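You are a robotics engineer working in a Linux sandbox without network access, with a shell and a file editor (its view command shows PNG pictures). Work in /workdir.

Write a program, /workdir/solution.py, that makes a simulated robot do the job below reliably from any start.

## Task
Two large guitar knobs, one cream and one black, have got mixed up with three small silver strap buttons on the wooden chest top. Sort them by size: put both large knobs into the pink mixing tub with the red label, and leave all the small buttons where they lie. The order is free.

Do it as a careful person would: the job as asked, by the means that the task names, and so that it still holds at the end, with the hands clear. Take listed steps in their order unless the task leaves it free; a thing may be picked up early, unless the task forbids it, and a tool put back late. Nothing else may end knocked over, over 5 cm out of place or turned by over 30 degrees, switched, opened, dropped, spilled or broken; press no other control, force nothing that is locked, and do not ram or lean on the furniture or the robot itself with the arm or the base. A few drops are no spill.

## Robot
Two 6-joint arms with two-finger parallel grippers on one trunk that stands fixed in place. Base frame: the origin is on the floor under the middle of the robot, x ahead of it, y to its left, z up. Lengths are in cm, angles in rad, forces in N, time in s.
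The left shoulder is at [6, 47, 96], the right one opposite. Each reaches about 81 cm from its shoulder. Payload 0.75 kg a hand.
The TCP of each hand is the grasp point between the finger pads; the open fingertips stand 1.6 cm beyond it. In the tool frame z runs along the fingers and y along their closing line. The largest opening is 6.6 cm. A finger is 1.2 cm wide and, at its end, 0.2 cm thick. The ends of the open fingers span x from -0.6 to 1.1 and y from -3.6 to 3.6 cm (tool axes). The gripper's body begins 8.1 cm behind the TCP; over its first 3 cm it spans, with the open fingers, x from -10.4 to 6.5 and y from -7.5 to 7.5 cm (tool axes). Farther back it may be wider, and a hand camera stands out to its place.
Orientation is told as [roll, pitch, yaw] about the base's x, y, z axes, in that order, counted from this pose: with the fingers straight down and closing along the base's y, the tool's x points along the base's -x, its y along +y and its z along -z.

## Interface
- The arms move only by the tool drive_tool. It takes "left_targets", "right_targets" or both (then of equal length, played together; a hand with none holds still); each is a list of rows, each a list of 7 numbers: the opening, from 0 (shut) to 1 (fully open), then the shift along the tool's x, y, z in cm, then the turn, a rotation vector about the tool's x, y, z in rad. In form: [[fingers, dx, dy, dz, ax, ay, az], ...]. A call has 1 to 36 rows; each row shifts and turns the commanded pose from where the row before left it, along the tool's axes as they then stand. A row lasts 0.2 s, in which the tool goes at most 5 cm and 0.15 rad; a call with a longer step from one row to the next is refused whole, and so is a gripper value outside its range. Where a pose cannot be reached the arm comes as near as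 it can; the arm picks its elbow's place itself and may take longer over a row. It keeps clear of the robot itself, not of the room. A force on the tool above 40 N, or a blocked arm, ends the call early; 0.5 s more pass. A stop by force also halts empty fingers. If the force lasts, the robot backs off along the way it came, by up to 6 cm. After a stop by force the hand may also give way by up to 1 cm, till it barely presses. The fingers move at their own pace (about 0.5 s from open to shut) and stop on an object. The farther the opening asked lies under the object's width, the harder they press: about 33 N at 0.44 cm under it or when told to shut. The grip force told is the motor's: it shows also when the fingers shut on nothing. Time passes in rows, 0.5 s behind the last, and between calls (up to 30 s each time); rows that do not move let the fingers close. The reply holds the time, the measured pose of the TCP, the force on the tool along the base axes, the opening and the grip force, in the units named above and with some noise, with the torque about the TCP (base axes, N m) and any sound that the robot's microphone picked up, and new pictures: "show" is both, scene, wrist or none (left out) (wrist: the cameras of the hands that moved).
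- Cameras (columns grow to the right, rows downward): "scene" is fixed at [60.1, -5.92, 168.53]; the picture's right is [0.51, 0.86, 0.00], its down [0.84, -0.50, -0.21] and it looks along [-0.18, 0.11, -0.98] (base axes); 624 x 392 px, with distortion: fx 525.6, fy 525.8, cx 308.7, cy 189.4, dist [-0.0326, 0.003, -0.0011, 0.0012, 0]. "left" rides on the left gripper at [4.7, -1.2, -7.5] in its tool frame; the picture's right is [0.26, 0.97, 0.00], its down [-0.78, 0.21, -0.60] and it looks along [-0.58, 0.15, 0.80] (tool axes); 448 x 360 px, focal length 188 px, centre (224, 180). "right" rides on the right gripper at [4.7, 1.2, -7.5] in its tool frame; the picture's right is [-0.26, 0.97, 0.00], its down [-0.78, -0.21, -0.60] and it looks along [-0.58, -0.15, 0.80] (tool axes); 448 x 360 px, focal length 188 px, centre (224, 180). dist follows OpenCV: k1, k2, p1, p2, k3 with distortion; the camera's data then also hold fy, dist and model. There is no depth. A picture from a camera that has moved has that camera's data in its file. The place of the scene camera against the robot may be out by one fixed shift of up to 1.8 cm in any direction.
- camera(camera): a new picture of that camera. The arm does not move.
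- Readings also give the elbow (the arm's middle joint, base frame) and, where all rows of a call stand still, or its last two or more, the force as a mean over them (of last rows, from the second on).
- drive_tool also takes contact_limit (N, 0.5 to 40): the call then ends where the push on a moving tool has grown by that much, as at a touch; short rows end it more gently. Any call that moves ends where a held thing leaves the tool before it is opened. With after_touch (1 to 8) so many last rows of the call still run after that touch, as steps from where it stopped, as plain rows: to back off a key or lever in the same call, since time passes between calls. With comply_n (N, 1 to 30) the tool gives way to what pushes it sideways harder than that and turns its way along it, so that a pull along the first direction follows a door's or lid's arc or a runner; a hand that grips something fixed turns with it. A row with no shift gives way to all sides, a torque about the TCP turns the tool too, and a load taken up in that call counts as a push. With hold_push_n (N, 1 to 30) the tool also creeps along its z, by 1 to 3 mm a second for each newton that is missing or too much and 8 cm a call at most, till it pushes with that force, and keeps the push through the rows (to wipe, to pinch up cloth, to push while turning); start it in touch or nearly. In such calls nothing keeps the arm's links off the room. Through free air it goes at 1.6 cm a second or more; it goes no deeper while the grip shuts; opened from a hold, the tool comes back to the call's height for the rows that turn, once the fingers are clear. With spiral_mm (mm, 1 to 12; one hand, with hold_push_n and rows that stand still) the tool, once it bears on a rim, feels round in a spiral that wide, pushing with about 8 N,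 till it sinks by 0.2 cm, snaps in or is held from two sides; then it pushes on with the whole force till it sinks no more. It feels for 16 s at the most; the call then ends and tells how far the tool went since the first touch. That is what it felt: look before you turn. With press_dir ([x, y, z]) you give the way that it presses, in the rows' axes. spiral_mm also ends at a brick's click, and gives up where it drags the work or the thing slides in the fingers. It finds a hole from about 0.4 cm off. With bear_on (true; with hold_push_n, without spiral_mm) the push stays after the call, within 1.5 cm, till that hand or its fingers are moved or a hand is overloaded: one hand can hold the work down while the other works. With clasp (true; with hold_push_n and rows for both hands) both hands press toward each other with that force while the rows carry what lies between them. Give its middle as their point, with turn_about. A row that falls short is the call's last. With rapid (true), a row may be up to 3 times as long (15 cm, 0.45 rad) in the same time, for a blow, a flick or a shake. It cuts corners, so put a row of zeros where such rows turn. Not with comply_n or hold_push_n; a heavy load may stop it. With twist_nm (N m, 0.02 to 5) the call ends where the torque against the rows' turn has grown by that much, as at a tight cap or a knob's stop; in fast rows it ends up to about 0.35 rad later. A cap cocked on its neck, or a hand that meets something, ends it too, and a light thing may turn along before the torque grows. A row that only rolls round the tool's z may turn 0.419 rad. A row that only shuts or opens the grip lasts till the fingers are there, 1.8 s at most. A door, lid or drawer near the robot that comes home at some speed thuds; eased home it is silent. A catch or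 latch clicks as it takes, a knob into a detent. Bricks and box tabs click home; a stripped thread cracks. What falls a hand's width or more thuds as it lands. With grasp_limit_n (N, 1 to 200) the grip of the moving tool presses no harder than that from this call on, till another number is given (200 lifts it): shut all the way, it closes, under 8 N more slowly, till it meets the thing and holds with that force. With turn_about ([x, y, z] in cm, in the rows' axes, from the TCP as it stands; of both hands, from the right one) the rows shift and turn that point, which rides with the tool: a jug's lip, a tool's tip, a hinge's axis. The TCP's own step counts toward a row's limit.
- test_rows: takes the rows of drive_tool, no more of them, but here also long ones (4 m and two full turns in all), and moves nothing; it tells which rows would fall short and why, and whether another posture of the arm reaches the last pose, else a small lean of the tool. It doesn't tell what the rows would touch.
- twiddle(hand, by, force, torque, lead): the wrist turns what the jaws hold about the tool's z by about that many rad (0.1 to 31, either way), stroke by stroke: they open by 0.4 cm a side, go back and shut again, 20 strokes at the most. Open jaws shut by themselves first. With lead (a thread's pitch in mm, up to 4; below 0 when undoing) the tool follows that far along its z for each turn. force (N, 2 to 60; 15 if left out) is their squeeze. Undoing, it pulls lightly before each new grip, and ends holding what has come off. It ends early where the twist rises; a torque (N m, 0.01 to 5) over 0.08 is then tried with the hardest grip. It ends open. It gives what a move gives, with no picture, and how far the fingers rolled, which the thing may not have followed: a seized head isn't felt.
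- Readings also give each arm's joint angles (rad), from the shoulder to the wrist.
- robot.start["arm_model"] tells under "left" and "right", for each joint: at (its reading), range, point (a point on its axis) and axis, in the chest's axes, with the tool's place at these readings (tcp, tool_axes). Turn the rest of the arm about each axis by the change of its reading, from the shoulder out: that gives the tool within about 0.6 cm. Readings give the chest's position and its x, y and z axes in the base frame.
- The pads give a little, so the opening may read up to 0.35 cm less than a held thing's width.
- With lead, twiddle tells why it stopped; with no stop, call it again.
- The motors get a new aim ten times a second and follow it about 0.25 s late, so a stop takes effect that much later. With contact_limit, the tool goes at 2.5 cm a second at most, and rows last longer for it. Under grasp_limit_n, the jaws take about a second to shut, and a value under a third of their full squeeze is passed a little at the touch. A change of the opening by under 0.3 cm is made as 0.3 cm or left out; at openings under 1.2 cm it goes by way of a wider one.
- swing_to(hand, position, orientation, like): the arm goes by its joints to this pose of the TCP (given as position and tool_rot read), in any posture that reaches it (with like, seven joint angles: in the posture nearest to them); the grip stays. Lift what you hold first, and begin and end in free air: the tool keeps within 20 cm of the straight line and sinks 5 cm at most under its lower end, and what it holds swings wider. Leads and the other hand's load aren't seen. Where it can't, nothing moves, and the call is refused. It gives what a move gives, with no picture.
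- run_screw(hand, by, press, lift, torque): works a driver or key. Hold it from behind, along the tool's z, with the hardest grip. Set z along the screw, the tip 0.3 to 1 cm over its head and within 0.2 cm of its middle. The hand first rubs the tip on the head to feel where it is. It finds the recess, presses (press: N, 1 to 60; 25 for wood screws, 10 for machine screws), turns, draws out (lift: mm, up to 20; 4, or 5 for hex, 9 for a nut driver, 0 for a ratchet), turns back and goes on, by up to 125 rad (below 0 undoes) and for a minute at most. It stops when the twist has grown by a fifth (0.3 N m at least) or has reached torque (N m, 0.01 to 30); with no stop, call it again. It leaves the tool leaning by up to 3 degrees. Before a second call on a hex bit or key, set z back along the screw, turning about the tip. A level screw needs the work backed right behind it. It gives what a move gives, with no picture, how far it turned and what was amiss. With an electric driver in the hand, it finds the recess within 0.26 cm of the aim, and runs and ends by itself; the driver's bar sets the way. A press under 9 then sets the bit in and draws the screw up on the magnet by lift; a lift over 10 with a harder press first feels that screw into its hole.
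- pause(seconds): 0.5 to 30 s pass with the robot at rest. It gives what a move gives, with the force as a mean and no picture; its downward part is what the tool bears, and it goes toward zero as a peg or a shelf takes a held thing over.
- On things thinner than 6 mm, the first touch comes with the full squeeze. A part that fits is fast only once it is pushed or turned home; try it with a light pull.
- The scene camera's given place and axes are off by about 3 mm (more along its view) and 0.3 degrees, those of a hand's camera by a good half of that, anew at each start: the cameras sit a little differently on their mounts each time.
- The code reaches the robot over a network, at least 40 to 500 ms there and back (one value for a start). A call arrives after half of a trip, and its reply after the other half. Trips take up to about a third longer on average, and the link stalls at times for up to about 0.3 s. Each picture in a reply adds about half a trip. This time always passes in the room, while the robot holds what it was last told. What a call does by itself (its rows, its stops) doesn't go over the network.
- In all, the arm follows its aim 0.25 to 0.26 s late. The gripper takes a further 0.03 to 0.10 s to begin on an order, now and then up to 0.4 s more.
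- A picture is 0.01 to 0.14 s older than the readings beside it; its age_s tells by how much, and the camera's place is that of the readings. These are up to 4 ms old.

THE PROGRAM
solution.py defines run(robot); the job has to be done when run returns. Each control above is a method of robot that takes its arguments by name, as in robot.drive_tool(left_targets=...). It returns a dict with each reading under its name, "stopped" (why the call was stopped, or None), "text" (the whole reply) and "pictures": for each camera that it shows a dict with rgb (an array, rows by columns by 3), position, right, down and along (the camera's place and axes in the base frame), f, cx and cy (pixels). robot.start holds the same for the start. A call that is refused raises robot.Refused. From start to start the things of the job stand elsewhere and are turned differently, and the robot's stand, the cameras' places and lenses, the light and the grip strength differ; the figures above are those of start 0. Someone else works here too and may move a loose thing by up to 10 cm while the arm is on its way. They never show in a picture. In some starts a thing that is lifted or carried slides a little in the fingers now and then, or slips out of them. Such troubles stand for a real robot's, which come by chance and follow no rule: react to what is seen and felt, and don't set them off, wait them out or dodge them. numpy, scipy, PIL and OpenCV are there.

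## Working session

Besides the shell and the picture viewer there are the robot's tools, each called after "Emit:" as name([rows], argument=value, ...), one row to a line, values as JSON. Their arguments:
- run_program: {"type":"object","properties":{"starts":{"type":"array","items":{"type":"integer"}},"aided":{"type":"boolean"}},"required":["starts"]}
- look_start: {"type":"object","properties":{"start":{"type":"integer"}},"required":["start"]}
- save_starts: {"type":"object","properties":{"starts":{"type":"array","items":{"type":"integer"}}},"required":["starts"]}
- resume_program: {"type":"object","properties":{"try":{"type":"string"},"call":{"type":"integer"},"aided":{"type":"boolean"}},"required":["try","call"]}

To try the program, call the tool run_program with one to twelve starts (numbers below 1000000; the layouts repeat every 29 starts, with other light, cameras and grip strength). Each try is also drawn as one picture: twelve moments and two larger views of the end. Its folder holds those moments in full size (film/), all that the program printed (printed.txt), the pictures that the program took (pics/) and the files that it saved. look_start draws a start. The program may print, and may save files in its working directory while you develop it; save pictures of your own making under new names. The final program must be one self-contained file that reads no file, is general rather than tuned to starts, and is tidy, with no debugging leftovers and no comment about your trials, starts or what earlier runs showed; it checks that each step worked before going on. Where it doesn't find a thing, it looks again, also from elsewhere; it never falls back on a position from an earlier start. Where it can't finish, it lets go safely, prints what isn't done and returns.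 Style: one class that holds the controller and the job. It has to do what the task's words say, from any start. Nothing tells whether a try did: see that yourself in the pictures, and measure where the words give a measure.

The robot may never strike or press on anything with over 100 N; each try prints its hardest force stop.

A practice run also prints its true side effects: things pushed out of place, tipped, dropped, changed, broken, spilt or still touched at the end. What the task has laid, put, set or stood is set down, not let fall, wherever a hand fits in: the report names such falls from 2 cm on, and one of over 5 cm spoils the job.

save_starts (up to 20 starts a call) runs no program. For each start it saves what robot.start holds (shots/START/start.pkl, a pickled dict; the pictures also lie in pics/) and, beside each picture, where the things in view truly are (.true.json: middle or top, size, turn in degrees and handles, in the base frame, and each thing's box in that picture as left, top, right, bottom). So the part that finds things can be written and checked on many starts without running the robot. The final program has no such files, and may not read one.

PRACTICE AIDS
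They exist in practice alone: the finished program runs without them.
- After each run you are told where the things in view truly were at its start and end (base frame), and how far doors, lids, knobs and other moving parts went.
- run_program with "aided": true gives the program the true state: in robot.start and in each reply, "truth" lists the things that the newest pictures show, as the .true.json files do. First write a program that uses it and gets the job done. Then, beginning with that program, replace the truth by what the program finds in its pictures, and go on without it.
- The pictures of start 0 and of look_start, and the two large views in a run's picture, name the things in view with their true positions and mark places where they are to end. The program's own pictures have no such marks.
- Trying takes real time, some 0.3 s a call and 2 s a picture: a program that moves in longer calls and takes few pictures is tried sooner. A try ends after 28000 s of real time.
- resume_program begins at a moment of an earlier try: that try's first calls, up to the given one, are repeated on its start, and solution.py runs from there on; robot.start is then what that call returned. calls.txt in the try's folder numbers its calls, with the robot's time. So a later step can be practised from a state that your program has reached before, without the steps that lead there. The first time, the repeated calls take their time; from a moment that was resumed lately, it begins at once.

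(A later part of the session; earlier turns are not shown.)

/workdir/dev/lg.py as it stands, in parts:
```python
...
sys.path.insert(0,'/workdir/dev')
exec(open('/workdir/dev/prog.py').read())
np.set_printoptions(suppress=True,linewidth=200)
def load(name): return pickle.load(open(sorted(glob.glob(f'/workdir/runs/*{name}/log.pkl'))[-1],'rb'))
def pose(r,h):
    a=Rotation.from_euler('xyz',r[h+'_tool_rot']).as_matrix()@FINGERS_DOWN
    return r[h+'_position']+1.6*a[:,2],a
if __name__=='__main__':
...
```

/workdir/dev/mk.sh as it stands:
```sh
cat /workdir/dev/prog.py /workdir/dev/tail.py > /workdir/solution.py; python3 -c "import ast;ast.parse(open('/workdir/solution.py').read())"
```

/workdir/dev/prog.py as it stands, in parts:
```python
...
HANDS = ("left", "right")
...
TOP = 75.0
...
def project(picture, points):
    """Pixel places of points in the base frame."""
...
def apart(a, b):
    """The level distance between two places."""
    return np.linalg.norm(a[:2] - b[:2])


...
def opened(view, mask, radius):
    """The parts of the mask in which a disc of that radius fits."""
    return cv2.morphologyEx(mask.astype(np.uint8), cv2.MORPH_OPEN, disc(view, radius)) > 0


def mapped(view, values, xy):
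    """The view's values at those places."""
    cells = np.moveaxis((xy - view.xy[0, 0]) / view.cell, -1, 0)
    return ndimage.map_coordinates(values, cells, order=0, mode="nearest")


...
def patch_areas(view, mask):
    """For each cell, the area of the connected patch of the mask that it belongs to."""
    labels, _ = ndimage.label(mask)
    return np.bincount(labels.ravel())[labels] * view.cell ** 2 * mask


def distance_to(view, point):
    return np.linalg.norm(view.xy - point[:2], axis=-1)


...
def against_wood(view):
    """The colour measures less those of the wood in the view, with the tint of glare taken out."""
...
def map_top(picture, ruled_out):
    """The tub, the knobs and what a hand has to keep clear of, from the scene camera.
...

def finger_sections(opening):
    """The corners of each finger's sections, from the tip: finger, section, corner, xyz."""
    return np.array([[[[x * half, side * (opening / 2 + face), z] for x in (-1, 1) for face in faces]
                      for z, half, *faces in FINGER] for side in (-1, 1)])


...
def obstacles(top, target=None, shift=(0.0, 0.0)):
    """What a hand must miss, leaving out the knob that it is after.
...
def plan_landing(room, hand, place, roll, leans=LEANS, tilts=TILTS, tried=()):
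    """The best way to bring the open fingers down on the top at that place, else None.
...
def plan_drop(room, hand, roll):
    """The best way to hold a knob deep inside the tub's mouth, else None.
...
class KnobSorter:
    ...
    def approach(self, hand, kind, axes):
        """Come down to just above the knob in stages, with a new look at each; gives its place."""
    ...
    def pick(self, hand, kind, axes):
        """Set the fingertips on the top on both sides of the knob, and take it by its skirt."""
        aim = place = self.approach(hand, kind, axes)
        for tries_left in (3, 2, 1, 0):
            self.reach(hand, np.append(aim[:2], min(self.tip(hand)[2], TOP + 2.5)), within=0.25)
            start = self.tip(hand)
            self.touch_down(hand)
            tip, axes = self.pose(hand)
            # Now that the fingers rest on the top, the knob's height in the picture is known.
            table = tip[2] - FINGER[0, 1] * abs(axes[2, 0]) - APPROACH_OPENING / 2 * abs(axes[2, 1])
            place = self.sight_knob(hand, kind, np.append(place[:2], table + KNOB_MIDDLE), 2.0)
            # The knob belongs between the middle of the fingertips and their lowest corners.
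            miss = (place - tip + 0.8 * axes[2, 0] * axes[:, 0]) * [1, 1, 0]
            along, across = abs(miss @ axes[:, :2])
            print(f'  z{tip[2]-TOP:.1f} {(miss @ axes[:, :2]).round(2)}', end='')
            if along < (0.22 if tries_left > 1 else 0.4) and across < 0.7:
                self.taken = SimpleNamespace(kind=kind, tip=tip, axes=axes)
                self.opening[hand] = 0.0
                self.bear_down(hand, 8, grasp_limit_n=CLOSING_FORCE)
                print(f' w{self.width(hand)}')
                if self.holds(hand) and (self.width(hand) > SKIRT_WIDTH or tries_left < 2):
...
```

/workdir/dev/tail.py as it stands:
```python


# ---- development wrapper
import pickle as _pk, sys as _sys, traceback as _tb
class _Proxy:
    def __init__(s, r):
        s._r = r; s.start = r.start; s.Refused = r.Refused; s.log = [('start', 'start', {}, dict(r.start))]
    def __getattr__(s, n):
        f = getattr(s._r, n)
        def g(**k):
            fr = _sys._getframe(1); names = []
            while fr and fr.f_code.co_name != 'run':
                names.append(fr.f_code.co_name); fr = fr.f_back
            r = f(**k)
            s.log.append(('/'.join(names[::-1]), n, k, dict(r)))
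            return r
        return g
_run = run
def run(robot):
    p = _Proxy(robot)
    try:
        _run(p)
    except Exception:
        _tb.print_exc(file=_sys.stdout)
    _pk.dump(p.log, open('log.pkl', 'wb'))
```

Emit:
run_program(starts=[8,13,22,24,25,28], aided=true)

```text
start 8: the program ran to its end; ended at 166 s after 117 calls; force stops 0; side effects: none; picture: runs/015_start8/film.png
truly, at the start (base frame, cm): cream volume knob middle [45.7, -6.4, 75.7], turned -152.0 degrees; stained mixing tub middle [57.2, -14.8, 80.8], turned -171.0 degrees; black volume knob middle [46.2, 10.3, 75.7], turned -88.0 degrees; chrome strap button middle [36.1, 10.5, 75.6], turned 14.0 degrees; chrome strap button middle [59.3, 1.1, 75.6], turned 179.0 degrees; chrome strap button middle [42.9, -1.4, 75.6], turned -138.0 degrees; yellow sanding sponge middle [37.0, -20.0, 76.3]; tack cloth middle [42.0, 32.1, 75.2], its own corners [[29.5, 40.4, 75.1], [33.8, 19.2, 75.1], [54.7, 24.1, 75.3], [50.3, 44.6, 75.1]], 95% lying open; shop radio tuning knob middle [65.1, 0.1, 80.6], turned to 0.0 degrees (shut 0.0, open 270.0)
truly, at the end (base frame, cm): cream volume knob middle [57.9, -14.5, 76.1], turned -113.0 degrees; stained mixing tub middle [57.1, -14.8, 80.8], turned -171.0 degrees; black volume knob middle [55.1, -15.6, 76.1], turned 57.0 degrees; chrome strap button middle [36.1, 10.5, 75.6], turned 14.0 degrees; chrome strap button middle [59.3, 1.1, 75.6], turned 179.0 degrees; chrome strap button middle [42.9, -1.4, 75.6], turned -138.0 degrees; tack cloth middle [42.0, 32.1, 75.2], its own corners [[29.5, 40.4, 75.1], [33.8, 19.2, 75.1], [54.7, 24.1, 75.3], [50.3, 44.6, 75.1]], 95% lying open; yellow sanding sponge middle [37.0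, -20.0, 76.3]; red wiping rag middle [70.0, 23.5, 116.3], its own corners [[68.6, 33.5, 106.4], [69.0, 14.3, 106.6], [70.9, 14.4, 106.8], [70.5, 33.2, 107.1]], 8% lying open
truly, parts that move: shop radio tuning knob turns from 0 (shut) to 270 (open) degrees: 0 at the start, 0 to 0 on the way, 0 at the end; shop radio volume knob turns from 0 (shut) to 270 (open) degrees: 0 at the start, 0 to 0 on the way, 0 at the end; top template chest drawer slides from 0 (shut) to 393 (open) mm: 0 at the start, 0 to 0 on the way, 0 at the end; second template chest drawer slides from 0 (shut) to 393 (open) mm: 0 at the start, 0 to 0 on the way, 0 at the end; third template chest drawer slides from 0 (shut) to 393 (open) mm: 0 at the start, 0 to 0 on the way, 0 at the end
r cream True [20.  0.] 0.2  z0.1 [-0.05 -0.05] w2.47
Setback: stopped in row 6 (right hand): the held thing left the tool; the commanded pose is now the measured one
r cream True [22.  0.] 0.3  z0.2 [0.19 0.07] w2.28
r black True [37.  0.] 2.5  z0.3 [ 0.12 -0.05] w2.35
The cream knob is in the tub.
The black knob is in the tub.

start 13: the program ran to its end; ended at 178 s after 108 calls; force stops 0; side effects: none; picture: runs/015_start13/film.png
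truly, at the start (base frame, cm): cream volume knob middle [47.7, -1.6, 75.7], turned -105.0 degrees; stained mixing tub middle [55.6, -14.3, 80.8], turned 16.0 degrees; black volume knob middle [60.0, 15.9, 75.7], turned -169.0 degrees; chrome strap button middle [43.5, 13.4, 75.6], turned 99.0 degrees; chrome strap button middle [63.4, 1.0, 75.6], turned 121.0 degrees; chrome strap button middle [44.4, -5.7, 75.6], turned -124.0 degrees; yellow sanding sponge middle [37.0, -20.0, 76.3]; tack cloth middle [42.0, 32.1, 75.2], its own corners [[29.5, 40.4, 75.1], [33.8, 19.2, 75.1], [54.7, 24.1, 75.3], [50.3, 44.6, 75.1]], 95% lying open; shop radio tuning knob middle [65.1, 0.1, 80.6], turned to 0.0 degrees (shut 0.0, open 270.0)
truly, at the end (base frame, cm): cream volume knob middle [53.7, -14.0, 76.1], turned -29.0 degrees; stained mixing tub middle [55.7, -14.3, 80.8], turned 16.0 degrees; black volume knob middle [56.0, -15.9, 76.1], turned -99.0 degrees; chrome strap button middle [43.5, 13.4, 75.6], turned 99.0 degrees; chrome strap button middle [63.4, 1.0, 75.6], turned 121.0 degrees; chrome strap button middle [44.4, -5.7, 75.6], turned -124.0 degrees; tack cloth middle [42.0, 32.1, 75.2], its own corners [[29.5, 40.4, 75.1], [33.8, 19.2, 75.1], [54.7, 24.1, 75.3], [50.3, 44.6, 75.1]], 95% lying open; yellow sanding sponge middle [37.0, -20.0, 76.3]
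truly, parts that move: shop radio tuning knob turns from 0 (shut) to 270 (open) degrees: 0 at the start, 0 to 0 on the way, 0 at the end; shop radio volume knob turns from 0 (shut) to 270 (open) degrees: 0 at the start, 0 to 0 on the way, 0 at the end; top template chest drawer slides from 0 (shut) to 393 (open) mm: 0 at the start, 0 to 0 on the way, 0 at the end; second template chest drawer slides from 0 (shut) to 393 (open) mm: 0 at the start, 0 to 0 on the way, 0 at the end; third template chest drawer slides from 0 (shut) to 393 (open) mm: 0 at the start, 0 to 0 on the way, 0 at the end
r cream True [22.  0.] 0.3  z0.2 [0.21 0.4 ] w2.41
l black False [24.  0.] 0.3  z0.3 [-0.08 -0.25] w2.41
r black True [20.  0.] 0.0  z0.3 [0.19 0.2 ] w2.33
The cream knob is in the tub.
The black knob is in the tub.

start 22: the program ran to its end; ended at 151 s after 117 calls; force stops 0; side effects: none; picture: runs/015_start22/film.png
truly, at the start (base frame, cm): cream volume knob middle [45.5, -8.3, 75.7], turned -7.0 degrees; stained mixing tub middle [50.9, -18.5, 80.8], turned -55.0 degrees; black volume knob middle [45.5, 9.9, 75.7], turned -110.0 degrees; chrome strap button middle [37.2, 6.4, 75.6], turned 58.0 degrees; chrome strap button middle [58.1, 2.2, 75.6], turned -65.0 degrees; chrome strap button middle [32.9, 2.0, 75.6], turned -176.0 degrees; yellow sanding sponge middle [37.0, -20.0, 76.3]; tack cloth middle [42.0, 32.1, 75.2], its own corners [[29.5, 40.4, 75.1], [33.8, 19.2, 75.1], [54.7, 24.1, 75.3], [50.3, 44.6, 75.1]], 95% lying open; top template chest drawer middle [44.4, 7.0, 64.7], slid to 0.0 (shut 0.0, open 39.3); shop radio volume knob middle [65.1, 4.8, 80.6], turned to 0.0 degrees (shut 0.0, open 270.0); shop radio tuning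 knob middle [65.1, 0.1, 80.6], turned to 0.0 degrees (shut 0.0, open 270.0)
truly, at the end (base frame, cm): cream volume knob middle [51.7, -16.7, 76.4], turned 160.0 degrees; stained mixing tub middle [50.9, -18.5, 80.8], turned -55.0 degrees; black volume knob middle [49.2, -17.4, 76.4], turned 61.0 degrees; chrome strap button middle [37.2, 6.4, 75.6], turned 58.0 degrees; chrome strap button middle [58.1, 2.2, 75.6], turned -65.0 degrees; chrome strap button middle [32.9, 2.0, 75.6], turned -176.0 degrees; tack cloth middle [42.0, 32.1, 75.2], its own corners [[29.5, 40.4, 75.1], [33.8, 19.2, 75.1], [54.7, 24.1, 75.3], [50.3, 44.6, 75.1]], 95% lying open; yellow sanding sponge middle [37.0, -20.0, 76.3]
truly, parts that move: top template chest drawer slides from 0 (shut) to 393 (open) mm: 0 at the start, 0 to 0 on the way, 0 at the end; shop radio volume knob turns from 0 (shut) to 270 (open) degrees: 0 at the start, 0 to 0 on the way, 0 at the end; shop radio tuning knob turns from 0 (shut) to 270 (open) degrees: 0 at the start, 0 to 0 on the way, 0 at the end; second template chest drawer slides from 0 (shut) to 393 (open) mm: 0 at the start, 0 to 0 on the way, 0 at the end; third template chest drawer slides from 0 (shut) to 393 (open) mm: 0 at the start, 0 to 0 on the way, 0 at the end
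r cream True [22.  0.] 0.2  z-0.0 [ 0.42 -0.12]  z-0.0 [0.01 0.05] w2.4
r black True [37.  0.] 0.9  z0.6 [0.22 0.22]  z0.6 [ 0.14 -0.08] w2.43
The cream knob is in the tub.
The black knob is in the tub.

start 24: the program ran to its end; ended at 123 s after 90 calls; force stops 0; side effects: none; picture: runs/015_start24/film.png
truly, at the start (base frame, cm): cream volume knob middle [48.8, 8.0, 75.7], turned 64.0 degrees; stained mixing tub middle [52.0, -5.0, 80.8], turned 89.0 degrees; black volume knob middle [45.6, 14.5, 75.7], turned 103.0 degrees; chrome strap button middle [36.7, 22.8, 75.6], turned -134.0 degrees; chrome strap button middle [56.3, 12.9, 75.6], turned 138.0 degrees; chrome strap button middle [42.4, 4.0, 75.6], turned -44.0 degrees; tack cloth middle [42.0, 37.1, 75.2], its own corners [[29.5, 45.4, 75.1], [33.8, 24.2, 75.1], [54.7, 29.1, 75.3], [50.3, 49.6, 75.1]], 95% lying open; yellow sanding sponge middle [37.0, -15.0, 76.3]; red wiping rag middle [70.0, 28.5, 116.3], its own corners [[68.7, 38.5, 106.4], [69.0, 19.3, 106.6], [70.9, 19.4, 106.8], [70.5, 38.1, 107.1]], 8% lying open; shop radio volume knob middle [65.1, 9.8, 80.6], turned to 0.0 degrees (shut 0.0, open 270.0); shop radio middle [70.2, 15.0, 84.6], turned -90.0 degrees; shop radio tuning knob middle [65.1, 5.1, 80.6], turned to 0.0 degrees (shut 0.0, open 270.0); top template chest drawer middle [44.4, 12.0, 64.7], slid to 0.0 (shut 0.0, open 39.3)
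truly, at the end (base frame, cm): cream volume knob middle [53.4, -6.6, 76.4], turned 5.0 degrees; stained mixing tub middle [52.0, -5.0, 80.8], turned 89.0 degrees; black volume knob middle [51.4, -4.3, 76.1], turned 168.0 degrees; chrome strap button middle [36.7, 22.8, 75.6], turned -134.0 degrees; chrome strap button middle [56.3, 12.9, 75.6], turned 138.0 degrees; chrome strap button middle [42.4, 4.0, 75.6], turned -44.0 degrees; tack cloth middle [42.0, 37.1, 75.2], its own corners [[29.5, 45.4, 75.1], [33.8, 24.2, 75.1], [54.7, 29.1, 75.3], [50.3, 49.6, 75.1]], 95% lying open; red wiping rag middle [70.0, 28.5, 116.3], its own corners [[68.7, 38.5, 106.4], [69.0, 19.3, 106.6], [70.9, 19.4, 106.8], [70.5, 38.1, 107.1]], 8% lying open; yellow sanding sponge middle [37.0, -15.0, 76.3]
truly, parts that move: shop radio volume knob turns from 0 (shut) to 270 (open) degrees: 0 at the start, 0 to 0 on the way, 0 at the end; shop radio tuning knob turns from 0 (shut) to 270 (open) degrees: 0 at the start, 0 to 0 on the way, 0 at the end; top template chest drawer slides from 0 (shut) to 393 (open) mm: 0 at the start, 0 to 0 on the way, 0 at the end; second template chest drawer slides from 0 (shut) to 393 (open) mm: 0 at the start, 0 to 0 on the way, 0 at the end; third template chest drawer slides from 0 (shut) to 393 (open) mm: 0 at the start, 0 to 0 on the way, 0 at the end
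l black True [20.  0.] 0.1  z-0.0 [0.28 0.01]  z0.0 [-0.03  0.01] w2.42
l cream True [20.  0.] 0.0  z0.2 [0.01 0.09] w2.47
The cream knob is in the tub.
The black knob is in the tub.

start 25: the program ran to its end; ended at 202 s after 151 calls; force stops 0; side effects: none; picture: runs/015_start25/film.png
truly, at the start (base frame, cm): cream volume knob middle [52.7, 1.6, 75.7], turned 18.0 degrees; stained mixing tub middle [56.0, -7.7, 80.8], turned -87.0 degrees; black volume knob middle [49.2, 8.7, 75.7], turned -176.0 degrees; chrome strap button middle [46.2, 12.2, 75.6], turned 110.0 degrees; chrome strap button middle [62.8, 3.0, 75.6], turned 139.0 degrees; chrome strap button middle [45.8, 2.5, 75.6], turned 44.0 degrees; tack cloth middle [42.0, 32.1, 75.2], its own corners [[29.5, 40.4, 75.1], [33.8, 19.2, 75.1], [54.7, 24.1, 75.3], [50.3, 44.6, 75.1]], 95% lying open; yellow sanding sponge middle [37.0, -20.0, 76.3]; red wiping rag middle [70.0, 23.5, 116.3], its own corners [[68.6, 33.5, 106.4], [69.0, 14.3, 106.6], [70.9, 14.4, 106.8], [70.5, 33.2, 107.1]], 8% lying open; shop radio volume knob middle [65.1, 4.8, 80.6], turned to 0.0 degrees (shut 0.0, open 270.0); top template chest drawer middle [44.4, 7.0, 64.7], slid to 0.0 (shut 0.0, open 39.3); shop radio tuning knob middle [65.1, 0.1, 80.6], turned to 0.0 degrees (shut 0.0, open 270.0); shop radio middle [70.2, 10.0, 84.6], turned -90.0 degrees
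truly, at the end (base frame, cm): cream volume knob middle [57.9, -6.3, 76.1], turned -150.0 degrees; stained mixing tub middle [56.1, -7.6, 80.8], turned -87.0 degrees; black volume knob middle [55.4, -7.4, 76.1], turned 157.0 degrees; chrome strap button middle [46.2, 12.2, 75.6], turned 110.0 degrees; chrome strap button middle [62.8, 3.0, 75.6], turned 139.0 degrees; chrome strap button middle [45.8, 2.5, 75.6], turned 44.0 degrees; tack cloth middle [42.0, 32.1, 75.2], its own corners [[29.5, 40.4, 75.1], [33.8, 19.2, 75.1], [54.7, 24.1, 75.3], [50.3, 44.6, 75.1]], 95% lying open; yellow sanding sponge middle [37.0, -20.0, 76.3]; red wiping rag middle [70.0, 23.5, 116.3], its own corners [[68.6, 33.5, 106.4], [69.0, 14.3, 106.6], [70.9, 14.4, 106.8], [70.5, 33.2, 107.1]], 8% lying open
truly, parts that move: shop radio volume knob turns from 0 (shut) to 270 (open) degrees: 0 at the start, 0 to 0 on the way, 0 at the end; top template chest drawer slides from 0 (shut) to 393 (open) mm: 0 at the start, 0 to 0 on the way, 0 at the end; shop radio tuning knob turns from 0 (shut) to 270 (open) degrees: 0 at the start, 0 to 0 on the way, 0 at the end; second template chest drawer slides from 0 (shut) to 393 (open) mm: 0 at the start, 0 to 0 on the way, 0 at the end; third template chest drawer slides from 0 (shut) to 393 (open) mm: 0 at the start, 0 to 0 on the way, 0 at the end
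l black False [20.  0.] 0.1  z0.2 [ 0.07 -0.16] w2.45
r black True [20.  0.] 0.2  z0.5 [-0.    0.07] w2.38
l cream False [27.  0.] 0.4  z0.2 [ 0.15 -0.15] w2.35
r cream True [22.  0.] 0.1  z0.5 [-0.01  0.07] w2.41
The cream knob is in the tub.
The black knob is in the tub.

start 28: the program ran to its end; ended at 267 s after 172 calls; force stops 0; side effects: none; picture: runs/015_start28/film.png
truly, at the start (base frame, cm): cream volume knob middle [48.4, 4.9, 75.7], turned 66.0 degrees; stained mixing tub middle [52.0, -7.0, 80.8], turned -152.0 degrees; black volume knob middle [52.4, 10.9, 75.7], turned -30.0 degrees; chrome strap button middle [44.5, 14.6, 75.6], turned -119.0 degrees; chrome strap button middle [62.9, 3.6, 75.6], turned 92.0 degrees; chrome strap button middle [35.7, 1.6, 75.6], turned -40.0 degrees; yellow sanding sponge middle [37.0, -20.0, 76.3]; tack cloth middle [42.0, 32.1, 75.2], its own corners [[29.5, 40.4, 75.1], [33.8, 19.2, 75.1], [54.7, 24.1, 75.3], [50.3, 44.6, 75.1]], 95% lying open; red wiping rag middle [70.0, 23.5, 116.3], its own corners [[68.6, 33.5, 106.4], [69.0, 14.3, 106.6], [70.9, 14.4, 106.8], [70.5, 33.2, 107.1]], 8% lying open; shop radio volume knob middle [65.1, 4.8, 80.6], turned to 0.0 degrees (shut 0.0, open 270.0); top template chest drawer middle [44.4, 7.0, 64.7], slid to 0.0 (shut 0.0, open 39.3)
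truly, at the end (base frame, cm): cream volume knob middle [51.6, -9.0, 76.1], turned -18.0 degrees; stained mixing tub middle [52.1, -7.0, 80.8], turned -152.0 degrees; black volume knob middle [50.8, -6.6, 76.1], turned -53.0 degrees; chrome strap button middle [44.5, 14.6, 75.6], turned -119.0 degrees; chrome strap button middle [62.9, 3.6, 75.6], turned 92.0 degrees; chrome strap button middle [35.7, 1.6, 75.6], turned -40.0 degrees; tack cloth middle [42.0, 32.1, 75.2], its own corners [[29.5, 40.4, 75.1], [33.8, 19.2, 75.1], [54.7, 24.1, 75.3], [50.3, 44.6, 75.1]], 95% lying open; yellow sanding sponge middle [37.0, -20.0, 76.3]; red wiping rag middle [70.0, 23.5, 116.3], its own corners [[68.6, 33.5, 106.4], [69.0, 14.3, 106.6], [70.9, 14.4, 106.8], [70.5, 33.2, 107.1]], 8% lying open
truly, parts that move: shop radio volume knob turns from 0 (shut) to 270 (open) degrees: 0 at the start, 0 to 0 on the way, 0 at the end; top template chest drawer slides from 0 (shut) to 393 (open) mm: 0 at the start, 0 to 0 on the way, 0 at the end; shop radio tuning knob turns from 0 (shut) to 270 (open) degrees: 0 at the start, 0 to 0 on the way, 0 at the end; second template chest drawer slides from 0 (shut) to 393 (open) mm: 0 at the start, 0 to 0 on the way, 0 at the end; third template chest drawer slides from 0 (shut) to 393 (open) mm: 0 at the start, 0 to 0 on the way, 0 at the end
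l black False [20.  0.] 0.1  z-0.1 [0.04 0.12] w2.41
r black True [30.  0.] 0.4  z0.1 [0.24 0.23]  z0.1 [0.16 0.06] w2.23
Setback: stopped in row 5 (right hand): the held thing left the tool; the commanded pose is now the measured one
r black True [27.  0.] 0.6  z0.4 [-0.01  0.28] w2.38
l cream False [20.  0.] 0.0  z-0.1 [-0.11  0.16] w2.38
r cream True [30.  0.] 0.6  z0.1 [0.13 0.27] w2.35
The cream knob is in the tub.
The black knob is in the tub.
```

```bash
cd /workdir; python3 - <<'E'
s=open('dev/prog.py').read()
def rep(a,b,n=1):
    global s
    assert s.count(a)==n,(a,s.count(a))
    s=s.replace(a,b)
rep('''        aim = place = self.approach(hand, kind, axes)
''','''        place = self.approach(hand, kind, axes)
        aim = place + 0.5 * toe(axes)
''')
rep('''            # The knob belongs between the middle of the fingertips and their lowest corners.
            miss = (place - tip + 0.8 * axes[2, 0] * axes[:, 0]) * [1, 1, 0]''','''            miss = (place - tip) * [1, 1, 0] + toe(axes)''')
rep('''def finger_sections(opening):''','''def toe(axes):
    """How far the tip should stand beyond a knob, whose skirt belongs at the fingers' lowest corners."""
    return 0.8 * axes[2, 0] * axes[:, 0] * [1, 1, 0]


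def finger_sections(opening):''')
open('dev/prog.py','w').write(s)
E
cat > dev/t_dist.py <<'E'
import sys;sys.path.insert(0,'/workdir/dev')
from lg import *
import copy,json,time
rng=np.random.default_rng(int(sys.argv[1])); out=[]; t0=time.time()
for n in range(int(sys.argv[1])%2,29,2):
    st=pickle.load(open(f'/workdir/shots/{n}/start.pkl','rb')); top0=map_top(st['pictures']['scene'],dict(cream=[],black=[])); v=top0.view
    for what in ['cream','black','tub']*int(sys.argv[2]):
        top=copy.copy(top0); top.knobs=dict(top0.knobs); low=top0.low.copy()
        for p in top0.knobs.values(): low&=distance_to(v,p)>2.3
        top.low=low
        occ=low|top.tall|top.pads|~(top.whole|~v.seen)
        for k,p in top.knobs.items():
            if k!=what: occ|=distance_to(v,p)<1.3
        if what!='tub': occ|=distance_to(v,top.tub)<4.8
        free=ndimage.distance_transform_edt(~occ)*v.cell
        p0=top.tub if what=='tub' else top.knobs[what]
        for _ in range(200):
            a=rng.uniform(0,6.283); p=p0+rng.uniform(5,10)*np.array([np.cos(a),np.sin(a),0])
            if mapped(v,free,p[None,:2])[0]>(4.8 if what=='tub' else 1.3)+.3: break
        else: continue
        if what=='tub': top.tub=p
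        else: top.knobs[what]=p
        bad=[]
        if what=='tub' and not any(plan_drop(obstacles(top),h,0.) for h in HANDS[::-1]): bad.append('drop')
        for k,pl in top.knobs.items():
            if (what==k or apart(pl,top.tub)<20 and what=='tub') and not any(plan_landing(obstacles(top,k),h,pl,0.) for h in HANDS): bad.append(k)
        out.append((n,what,bad,top))
        if bad: print(n,what,bad,'tub',top.tub[:2].round(),{k:q[:2].round().tolist() for k,q in top.knobs.items()},flush=True)
print(len(out),sum(bool(o[2]) for o in out),time.time()-t0)
pickle.dump([o for o in out if o[2]],open(f'/workdir/data/bad{sys.argv[1]}.pk','wb'))
E
export OMP_NUM_THREADS=1 OPENBLAS_NUM_THREADS=1; timeout 560 python3 dev/t_dist.py 0 6 > /tmp/d0 & timeout 560 python3 dev/t_dist.py 1 6 > /tmp/d1; wait; cat /tmp/d0 /tmp/d1
```

```text
270 0 104.9634792804718
252 0 97.60889601707458
```

```bash
cd /workdir; cat > dev/t_foot.py <<'E'
import sys;sys.path.insert(0,'/workdir/dev')
from lg import *
import copy
for n in [int(a) for a in sys.argv[1:]]:
    st=pickle.load(open(f'/workdir/shots/{n}/start.pkl','rb')); top0=map_top(st['pictures']['scene'],dict(cream=[],black=[])); v=top0.view
    top=copy.copy(top0); low=top0.low.copy()
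    for p in top0.knobs.values(): low&=distance_to(v,p)>2.3
    top.low=low; o=f'{n} {top.tub[:2].round()}'
    for r in (4.9,6.,8.,11.):
        o+=f' r{r} '
        for a in np.radians(np.arange(0,360,30)):
            p=np.append(top.tub[:2]+r*np.array([np.cos(a),np.sin(a)]),TOP+.45); top.knobs={'black':p}
            if mapped(v,(low|top.tall),p[None,:2])[0]: o+='_'; continue
            ps=[plan_landing(obstacles(top,'black'),h,p,0.) for h in HANDS]; c=min([q.cost for q in ps if q],default=None)
            o+='X' if c is None else '.' if c<3 else 'o'
    print(o,flush=True)
E
export OMP_NUM_THREADS=1 OPENBLAS_NUM_THREADS=1; python3 dev/t_foot.py 0 1 2 3 4 7 > /tmp/d0 & python3 dev/t_foot.py 8 12 18 19 24 27 > /tmp/d1; wait; cat /tmp/d0 /tmp/d1
```

```text
0 [57. -4.] r4.9 XXoooooooooX r6.0 XXoo...o..oX r8.0 XXo........o r11.0 XXo........o
1 [ 53. -22.] r4.9 XXXooooooooo r6.0 oXoo...o..oo r8.0 oXoo...o...o r11.0 XXo........_
2 [ 54. -11.] r4.9 XXXooooooooo r6.0 XXXo.ooooooo r8.0 XXo....X_..X r11.0 XXo....__.._
3 [ 63. -13.] r4.9 XXXXoooooooX r6.0 XXXXooooo.oX r8.0 XXXX......oX r11.0 X_XX......_X
4 [ 59. -13.] r4.9 XXXXoooooooX r6.0 XXXXoooo..oX r8.0 XXXo.......o r11.0 XXXo.......o
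7 [51. -3.] r4.9 XXoooooooooo r6.0 XXo.....o.oo r8.0 Xo.........o r11.0 X_..........
8 [ 58. -15.] r4.9 XXXXoooooooX r6.0 XXXoo.oooooX r8.0 _XXo......oX r11.0 _XXo......o_
12 [ 57. -10.] r4.9 XXXXoooooooX r6.0 XXXoo..o..oo r8.0 XXXo.......o r11.0 XXX........o
18 [59. -4.] r4.9 XXoooooooooX r6.0 XXoo...o..oX r8.0 XXo........X r11.0 X_o........X
19 [57. -3.] r4.9 XXoooooooooX r6.0 XXoo...o..oX r8.0 XXo.......oX r11.0 XXo.......oX
24 [52. -5.] r4.9 XXoooooooooo r6.0 XXo....o..oo r8.0 Xo.........o r11.0 Xo.........o
27 [ 63. -10.] r4.9 XXXXoooooooX r6.0 XXXXoooo.ooX r8.0 _XXXo......_ r11.0 _XXo......._
```

```bash
cd /workdir; sed -e 's/^import copy/import copy,lg\nlg.LONGEST_REACH=60.2; lg.APPROACH_OPENING=3.6; lg.TILTS=np.radians([-20,-10,0,10,20]); lg.crowding=lambda gap:np.where(gap > -0.6, 8 * np.maximum(1.3 - gap, 0) ** 2, np.inf)/' -e "s/plan_landing(obstacles(top,'black'),h,p,0.)/plan_landing(obstacles(top,'black'),h,p,0.,np.radians(np.arange(-60,51,3)),lg.TILTS)/" dev/t_foot.py > dev/t_foot2.py; export OMP_NUM_THREADS=1 OPENBLAS_NUM_THREADS=1; python3 dev/t_foot2.py 0 2 3 > /tmp/d0 & python3 dev/t_foot2.py 8 12 27 > /tmp/d1; wait; cat /tmp/d0 /tmp/d1
```

```text
0 [57. -4.] r4.9 oooooooooooo r6.0 ooo....o..oo r8.0 oXo........o r11.0 XXo........o
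2 [ 54. -11.] r4.9 oooooooooooo r6.0 oooo.oooo..o r8.0 ooo....o_..o r11.0 ooo....__.._
3 [ 63. -13.] r4.9 oooooooooooo r6.0 ooooo..o..oo r8.0 oXoo......oo r11.0 X_Xo.o...._o
8 [ 58. -15.] r4.9 oooooooooooo r6.0 ooooo..ooooo r8.0 _ooo......oo r11.0 _ooo......._
12 [ 57. -10.] r4.9 oooooooooooo r6.0 ooooo..o..oo r8.0 oooo.......o r11.0 oXo........o
27 [ 63. -10.] r4.9 oooooooooooo r6.0 oXooo.oo..oo r8.0 _XXoo......_ r11.0 _XXo......._
```

```bash
cd /workdir; cat > dev/t_paste.py <<'E'
import sys;sys.path.insert(0,'/workdir/dev')
from lg import *
import collections
rng=np.random.default_rng(0); C=collections.defaultdict(lambda:[0,0,0]); NO=dict(cream=[],black=[])
for n in range(int(sys.argv[1]),40,2):
    pic=pickle.load(open(f'/workdir/shots/{n}/start.pkl','rb'))['pictures']['scene']; top=map_top(pic,NO); v=top.view
    light,warm,green=against_wood(v)
    yellow=patch_areas(v,opened(v,top.whole&v.seen&(green>.085),.6))>14
    d=ndimage.distance_transform_edt(~yellow)*v.cell; din=ndimage.distance_transform_edt(yellow&~top.pads)*v.cell
    for kind,p in top.knobs.items():
        for gap in (1.4,2.0,0):
            m=((abs(d-gap)<.1) if gap else (din>1.5))&(distance_to(v,p)<16)&(distance_to(v,top.tub)>9)&ndimage.binary_erosion(v.seen,iterations=15)
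            if not m.any(): continue
            q=np.append(v.xy[m][rng.integers(m.sum())],v.height)
            a,b=project(pic,p),project(pic,q); r=pic['f']*1.38/np.linalg.norm(p-pic['position'])
            im=pic['rgb'].astype('f'); sh=cv2.warpAffine(im,np.array([[1,0,b[0]-a[0]],[0,1,b[1]-a[1]]]),im.shape[1::-1])
            Y,X=np.mgrid[:im.shape[0],:im.shape[1]]; al=np.clip(r+.5-np.hypot(X-b[0],Y-b[1]),0,1)[...,None]
            t2=map_top(dict(pic,rgb=(im*(1-al)+sh*al).astype('uint8')),{**NO,kind:[p]})
            ok=kind in t2.knobs and apart(t2.knobs[kind],q)<.7
            C[kind,gap][0]+=1; C[kind,gap][1]+=ok
            if ok: C[kind,gap][2]+=any(plan_landing(obstacles(t2,kind),h,q,0.) for h in HANDS)
print(dict(C))
E
export OMP_NUM_THREADS=1 OPENBLAS_NUM_THREADS=1; python3 dev/t_paste.py 0 > /tmp/d0 & python3 dev/t_paste.py 1 > /tmp/d1; wait; cat /tmp/d0 /tmp/d1; cat dev/t_near.py | head -30
```

```text
{('cream', 1.4): [6, np.int64(5), 5], ('cream', 2.0): [8, np.int64(8), 8], ('black', 1.4): [20, np.int64(20), 20], ('black', 2.0): [20, np.int64(20), 20], ('black', 0): [18, np.int64(7), 7], ('cream', 0): [2, 0, 0]}
{('black', 1.4): [19, np.int64(18), 18], ('black', 2.0): [19, np.int64(19), 19], ('black', 0): [16, np.int64(6), 6], ('cream', 1.4): [3, np.int64(3), 3], ('cream', 2.0): [4, np.int64(4), 4], ('cream', 0): [1, 0, 0]}
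import sys;sys.path.insert(0,'/workdir/dev')
from lg import *
from multiprocessing import Pool
def cases(f):
    res=[]
    for o in pickle.load(open(f,'rb')):
        if 'sight_knob' not in o['who']: continue
        p=o['p']; p['free']=past_fingers(p,o['tip'],o['ax'],o['w'])
        for kind in KNOBS:
            if kind not in o['T']: continue
            c,tilt=o['T'][kind]; c=np.append(c[:2],75.45) if c[2]<76.1 and apart(c,o['T'].get('stained',[c*0])[0])>3 else None
            if c is None: continue
            loc=(c-o['tip'])@o['ax']
            if np.hypot(loc[0],loc[1])>4.5: continue
            DEBUG.clear(); fnd,a=find_knob_near(p,kind,c)
            res.append((o['name'],o['i'],kind,o['tip'][2],tilt,None if fnd is None else (fnd-c)[:2],DEBUG[-1][1:] if DEBUG else None))
    return res
if __name__=='__main__':
    fs=sorted(sum([glob.glob(f'/workdir/data/{a}*.pkl') for a in sys.argv[1:] or ['']],[]))
    R=sum(Pool(8).map(cases,fs),[])
    for kind in KNOBS:
        r=[x for x in R if x[2]==kind]; ok=[x for x in r if x[5] is not None]
        print(kind,len(ok),'of',len(r),'area',np.percentile([x[6][0] for x in ok],[0,5,50,95,100]).round(1),'score',np.percentile([x[6][1] for x in ok],[0,5,50]).round(3))
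        print('  miss',[(x[0],x[1],round(float(x[3]-75),1)) for x in r if x[5] is None])
        print('  off',[(x[0],x[1],round(float(x[3]-75),1),x[5].round(1).tolist()) for x in ok if np.linalg.norm(x[5])>0.9+0.06*(x[3]-75)])
```

```bash
cd /workdir; cp dev/prog.py dev/prog_v2.py; python3 - <<'E'
s=open('dev/prog.py').read()
L=[l for l in s.split('\n') if not any(t in l for t in ("DEBUG","print(f'  z","print(f' w","print('  found'","print(hand[0]"))]
open('dev/prog.py','w').write('\n'.join(L))
E
grep -n "print" dev/prog.py; awk 'length>112' dev/prog.py; python3 -m pyflakes dev/prog.py 2>&1 | head -3; sh dev/mk.sh
```

```text
1036:            print(f"Setback: {trouble}")
1062:            print(f"The {kind} knob is in the tub." if kind in self.stowed else
        if 2.6 < len(cells) * view.cell ** 2 < 9.0 and np.linalg.norm(cells - cells.mean(0), axis=1).max() < 2.0:
python3.13: No module named pyflakes
```

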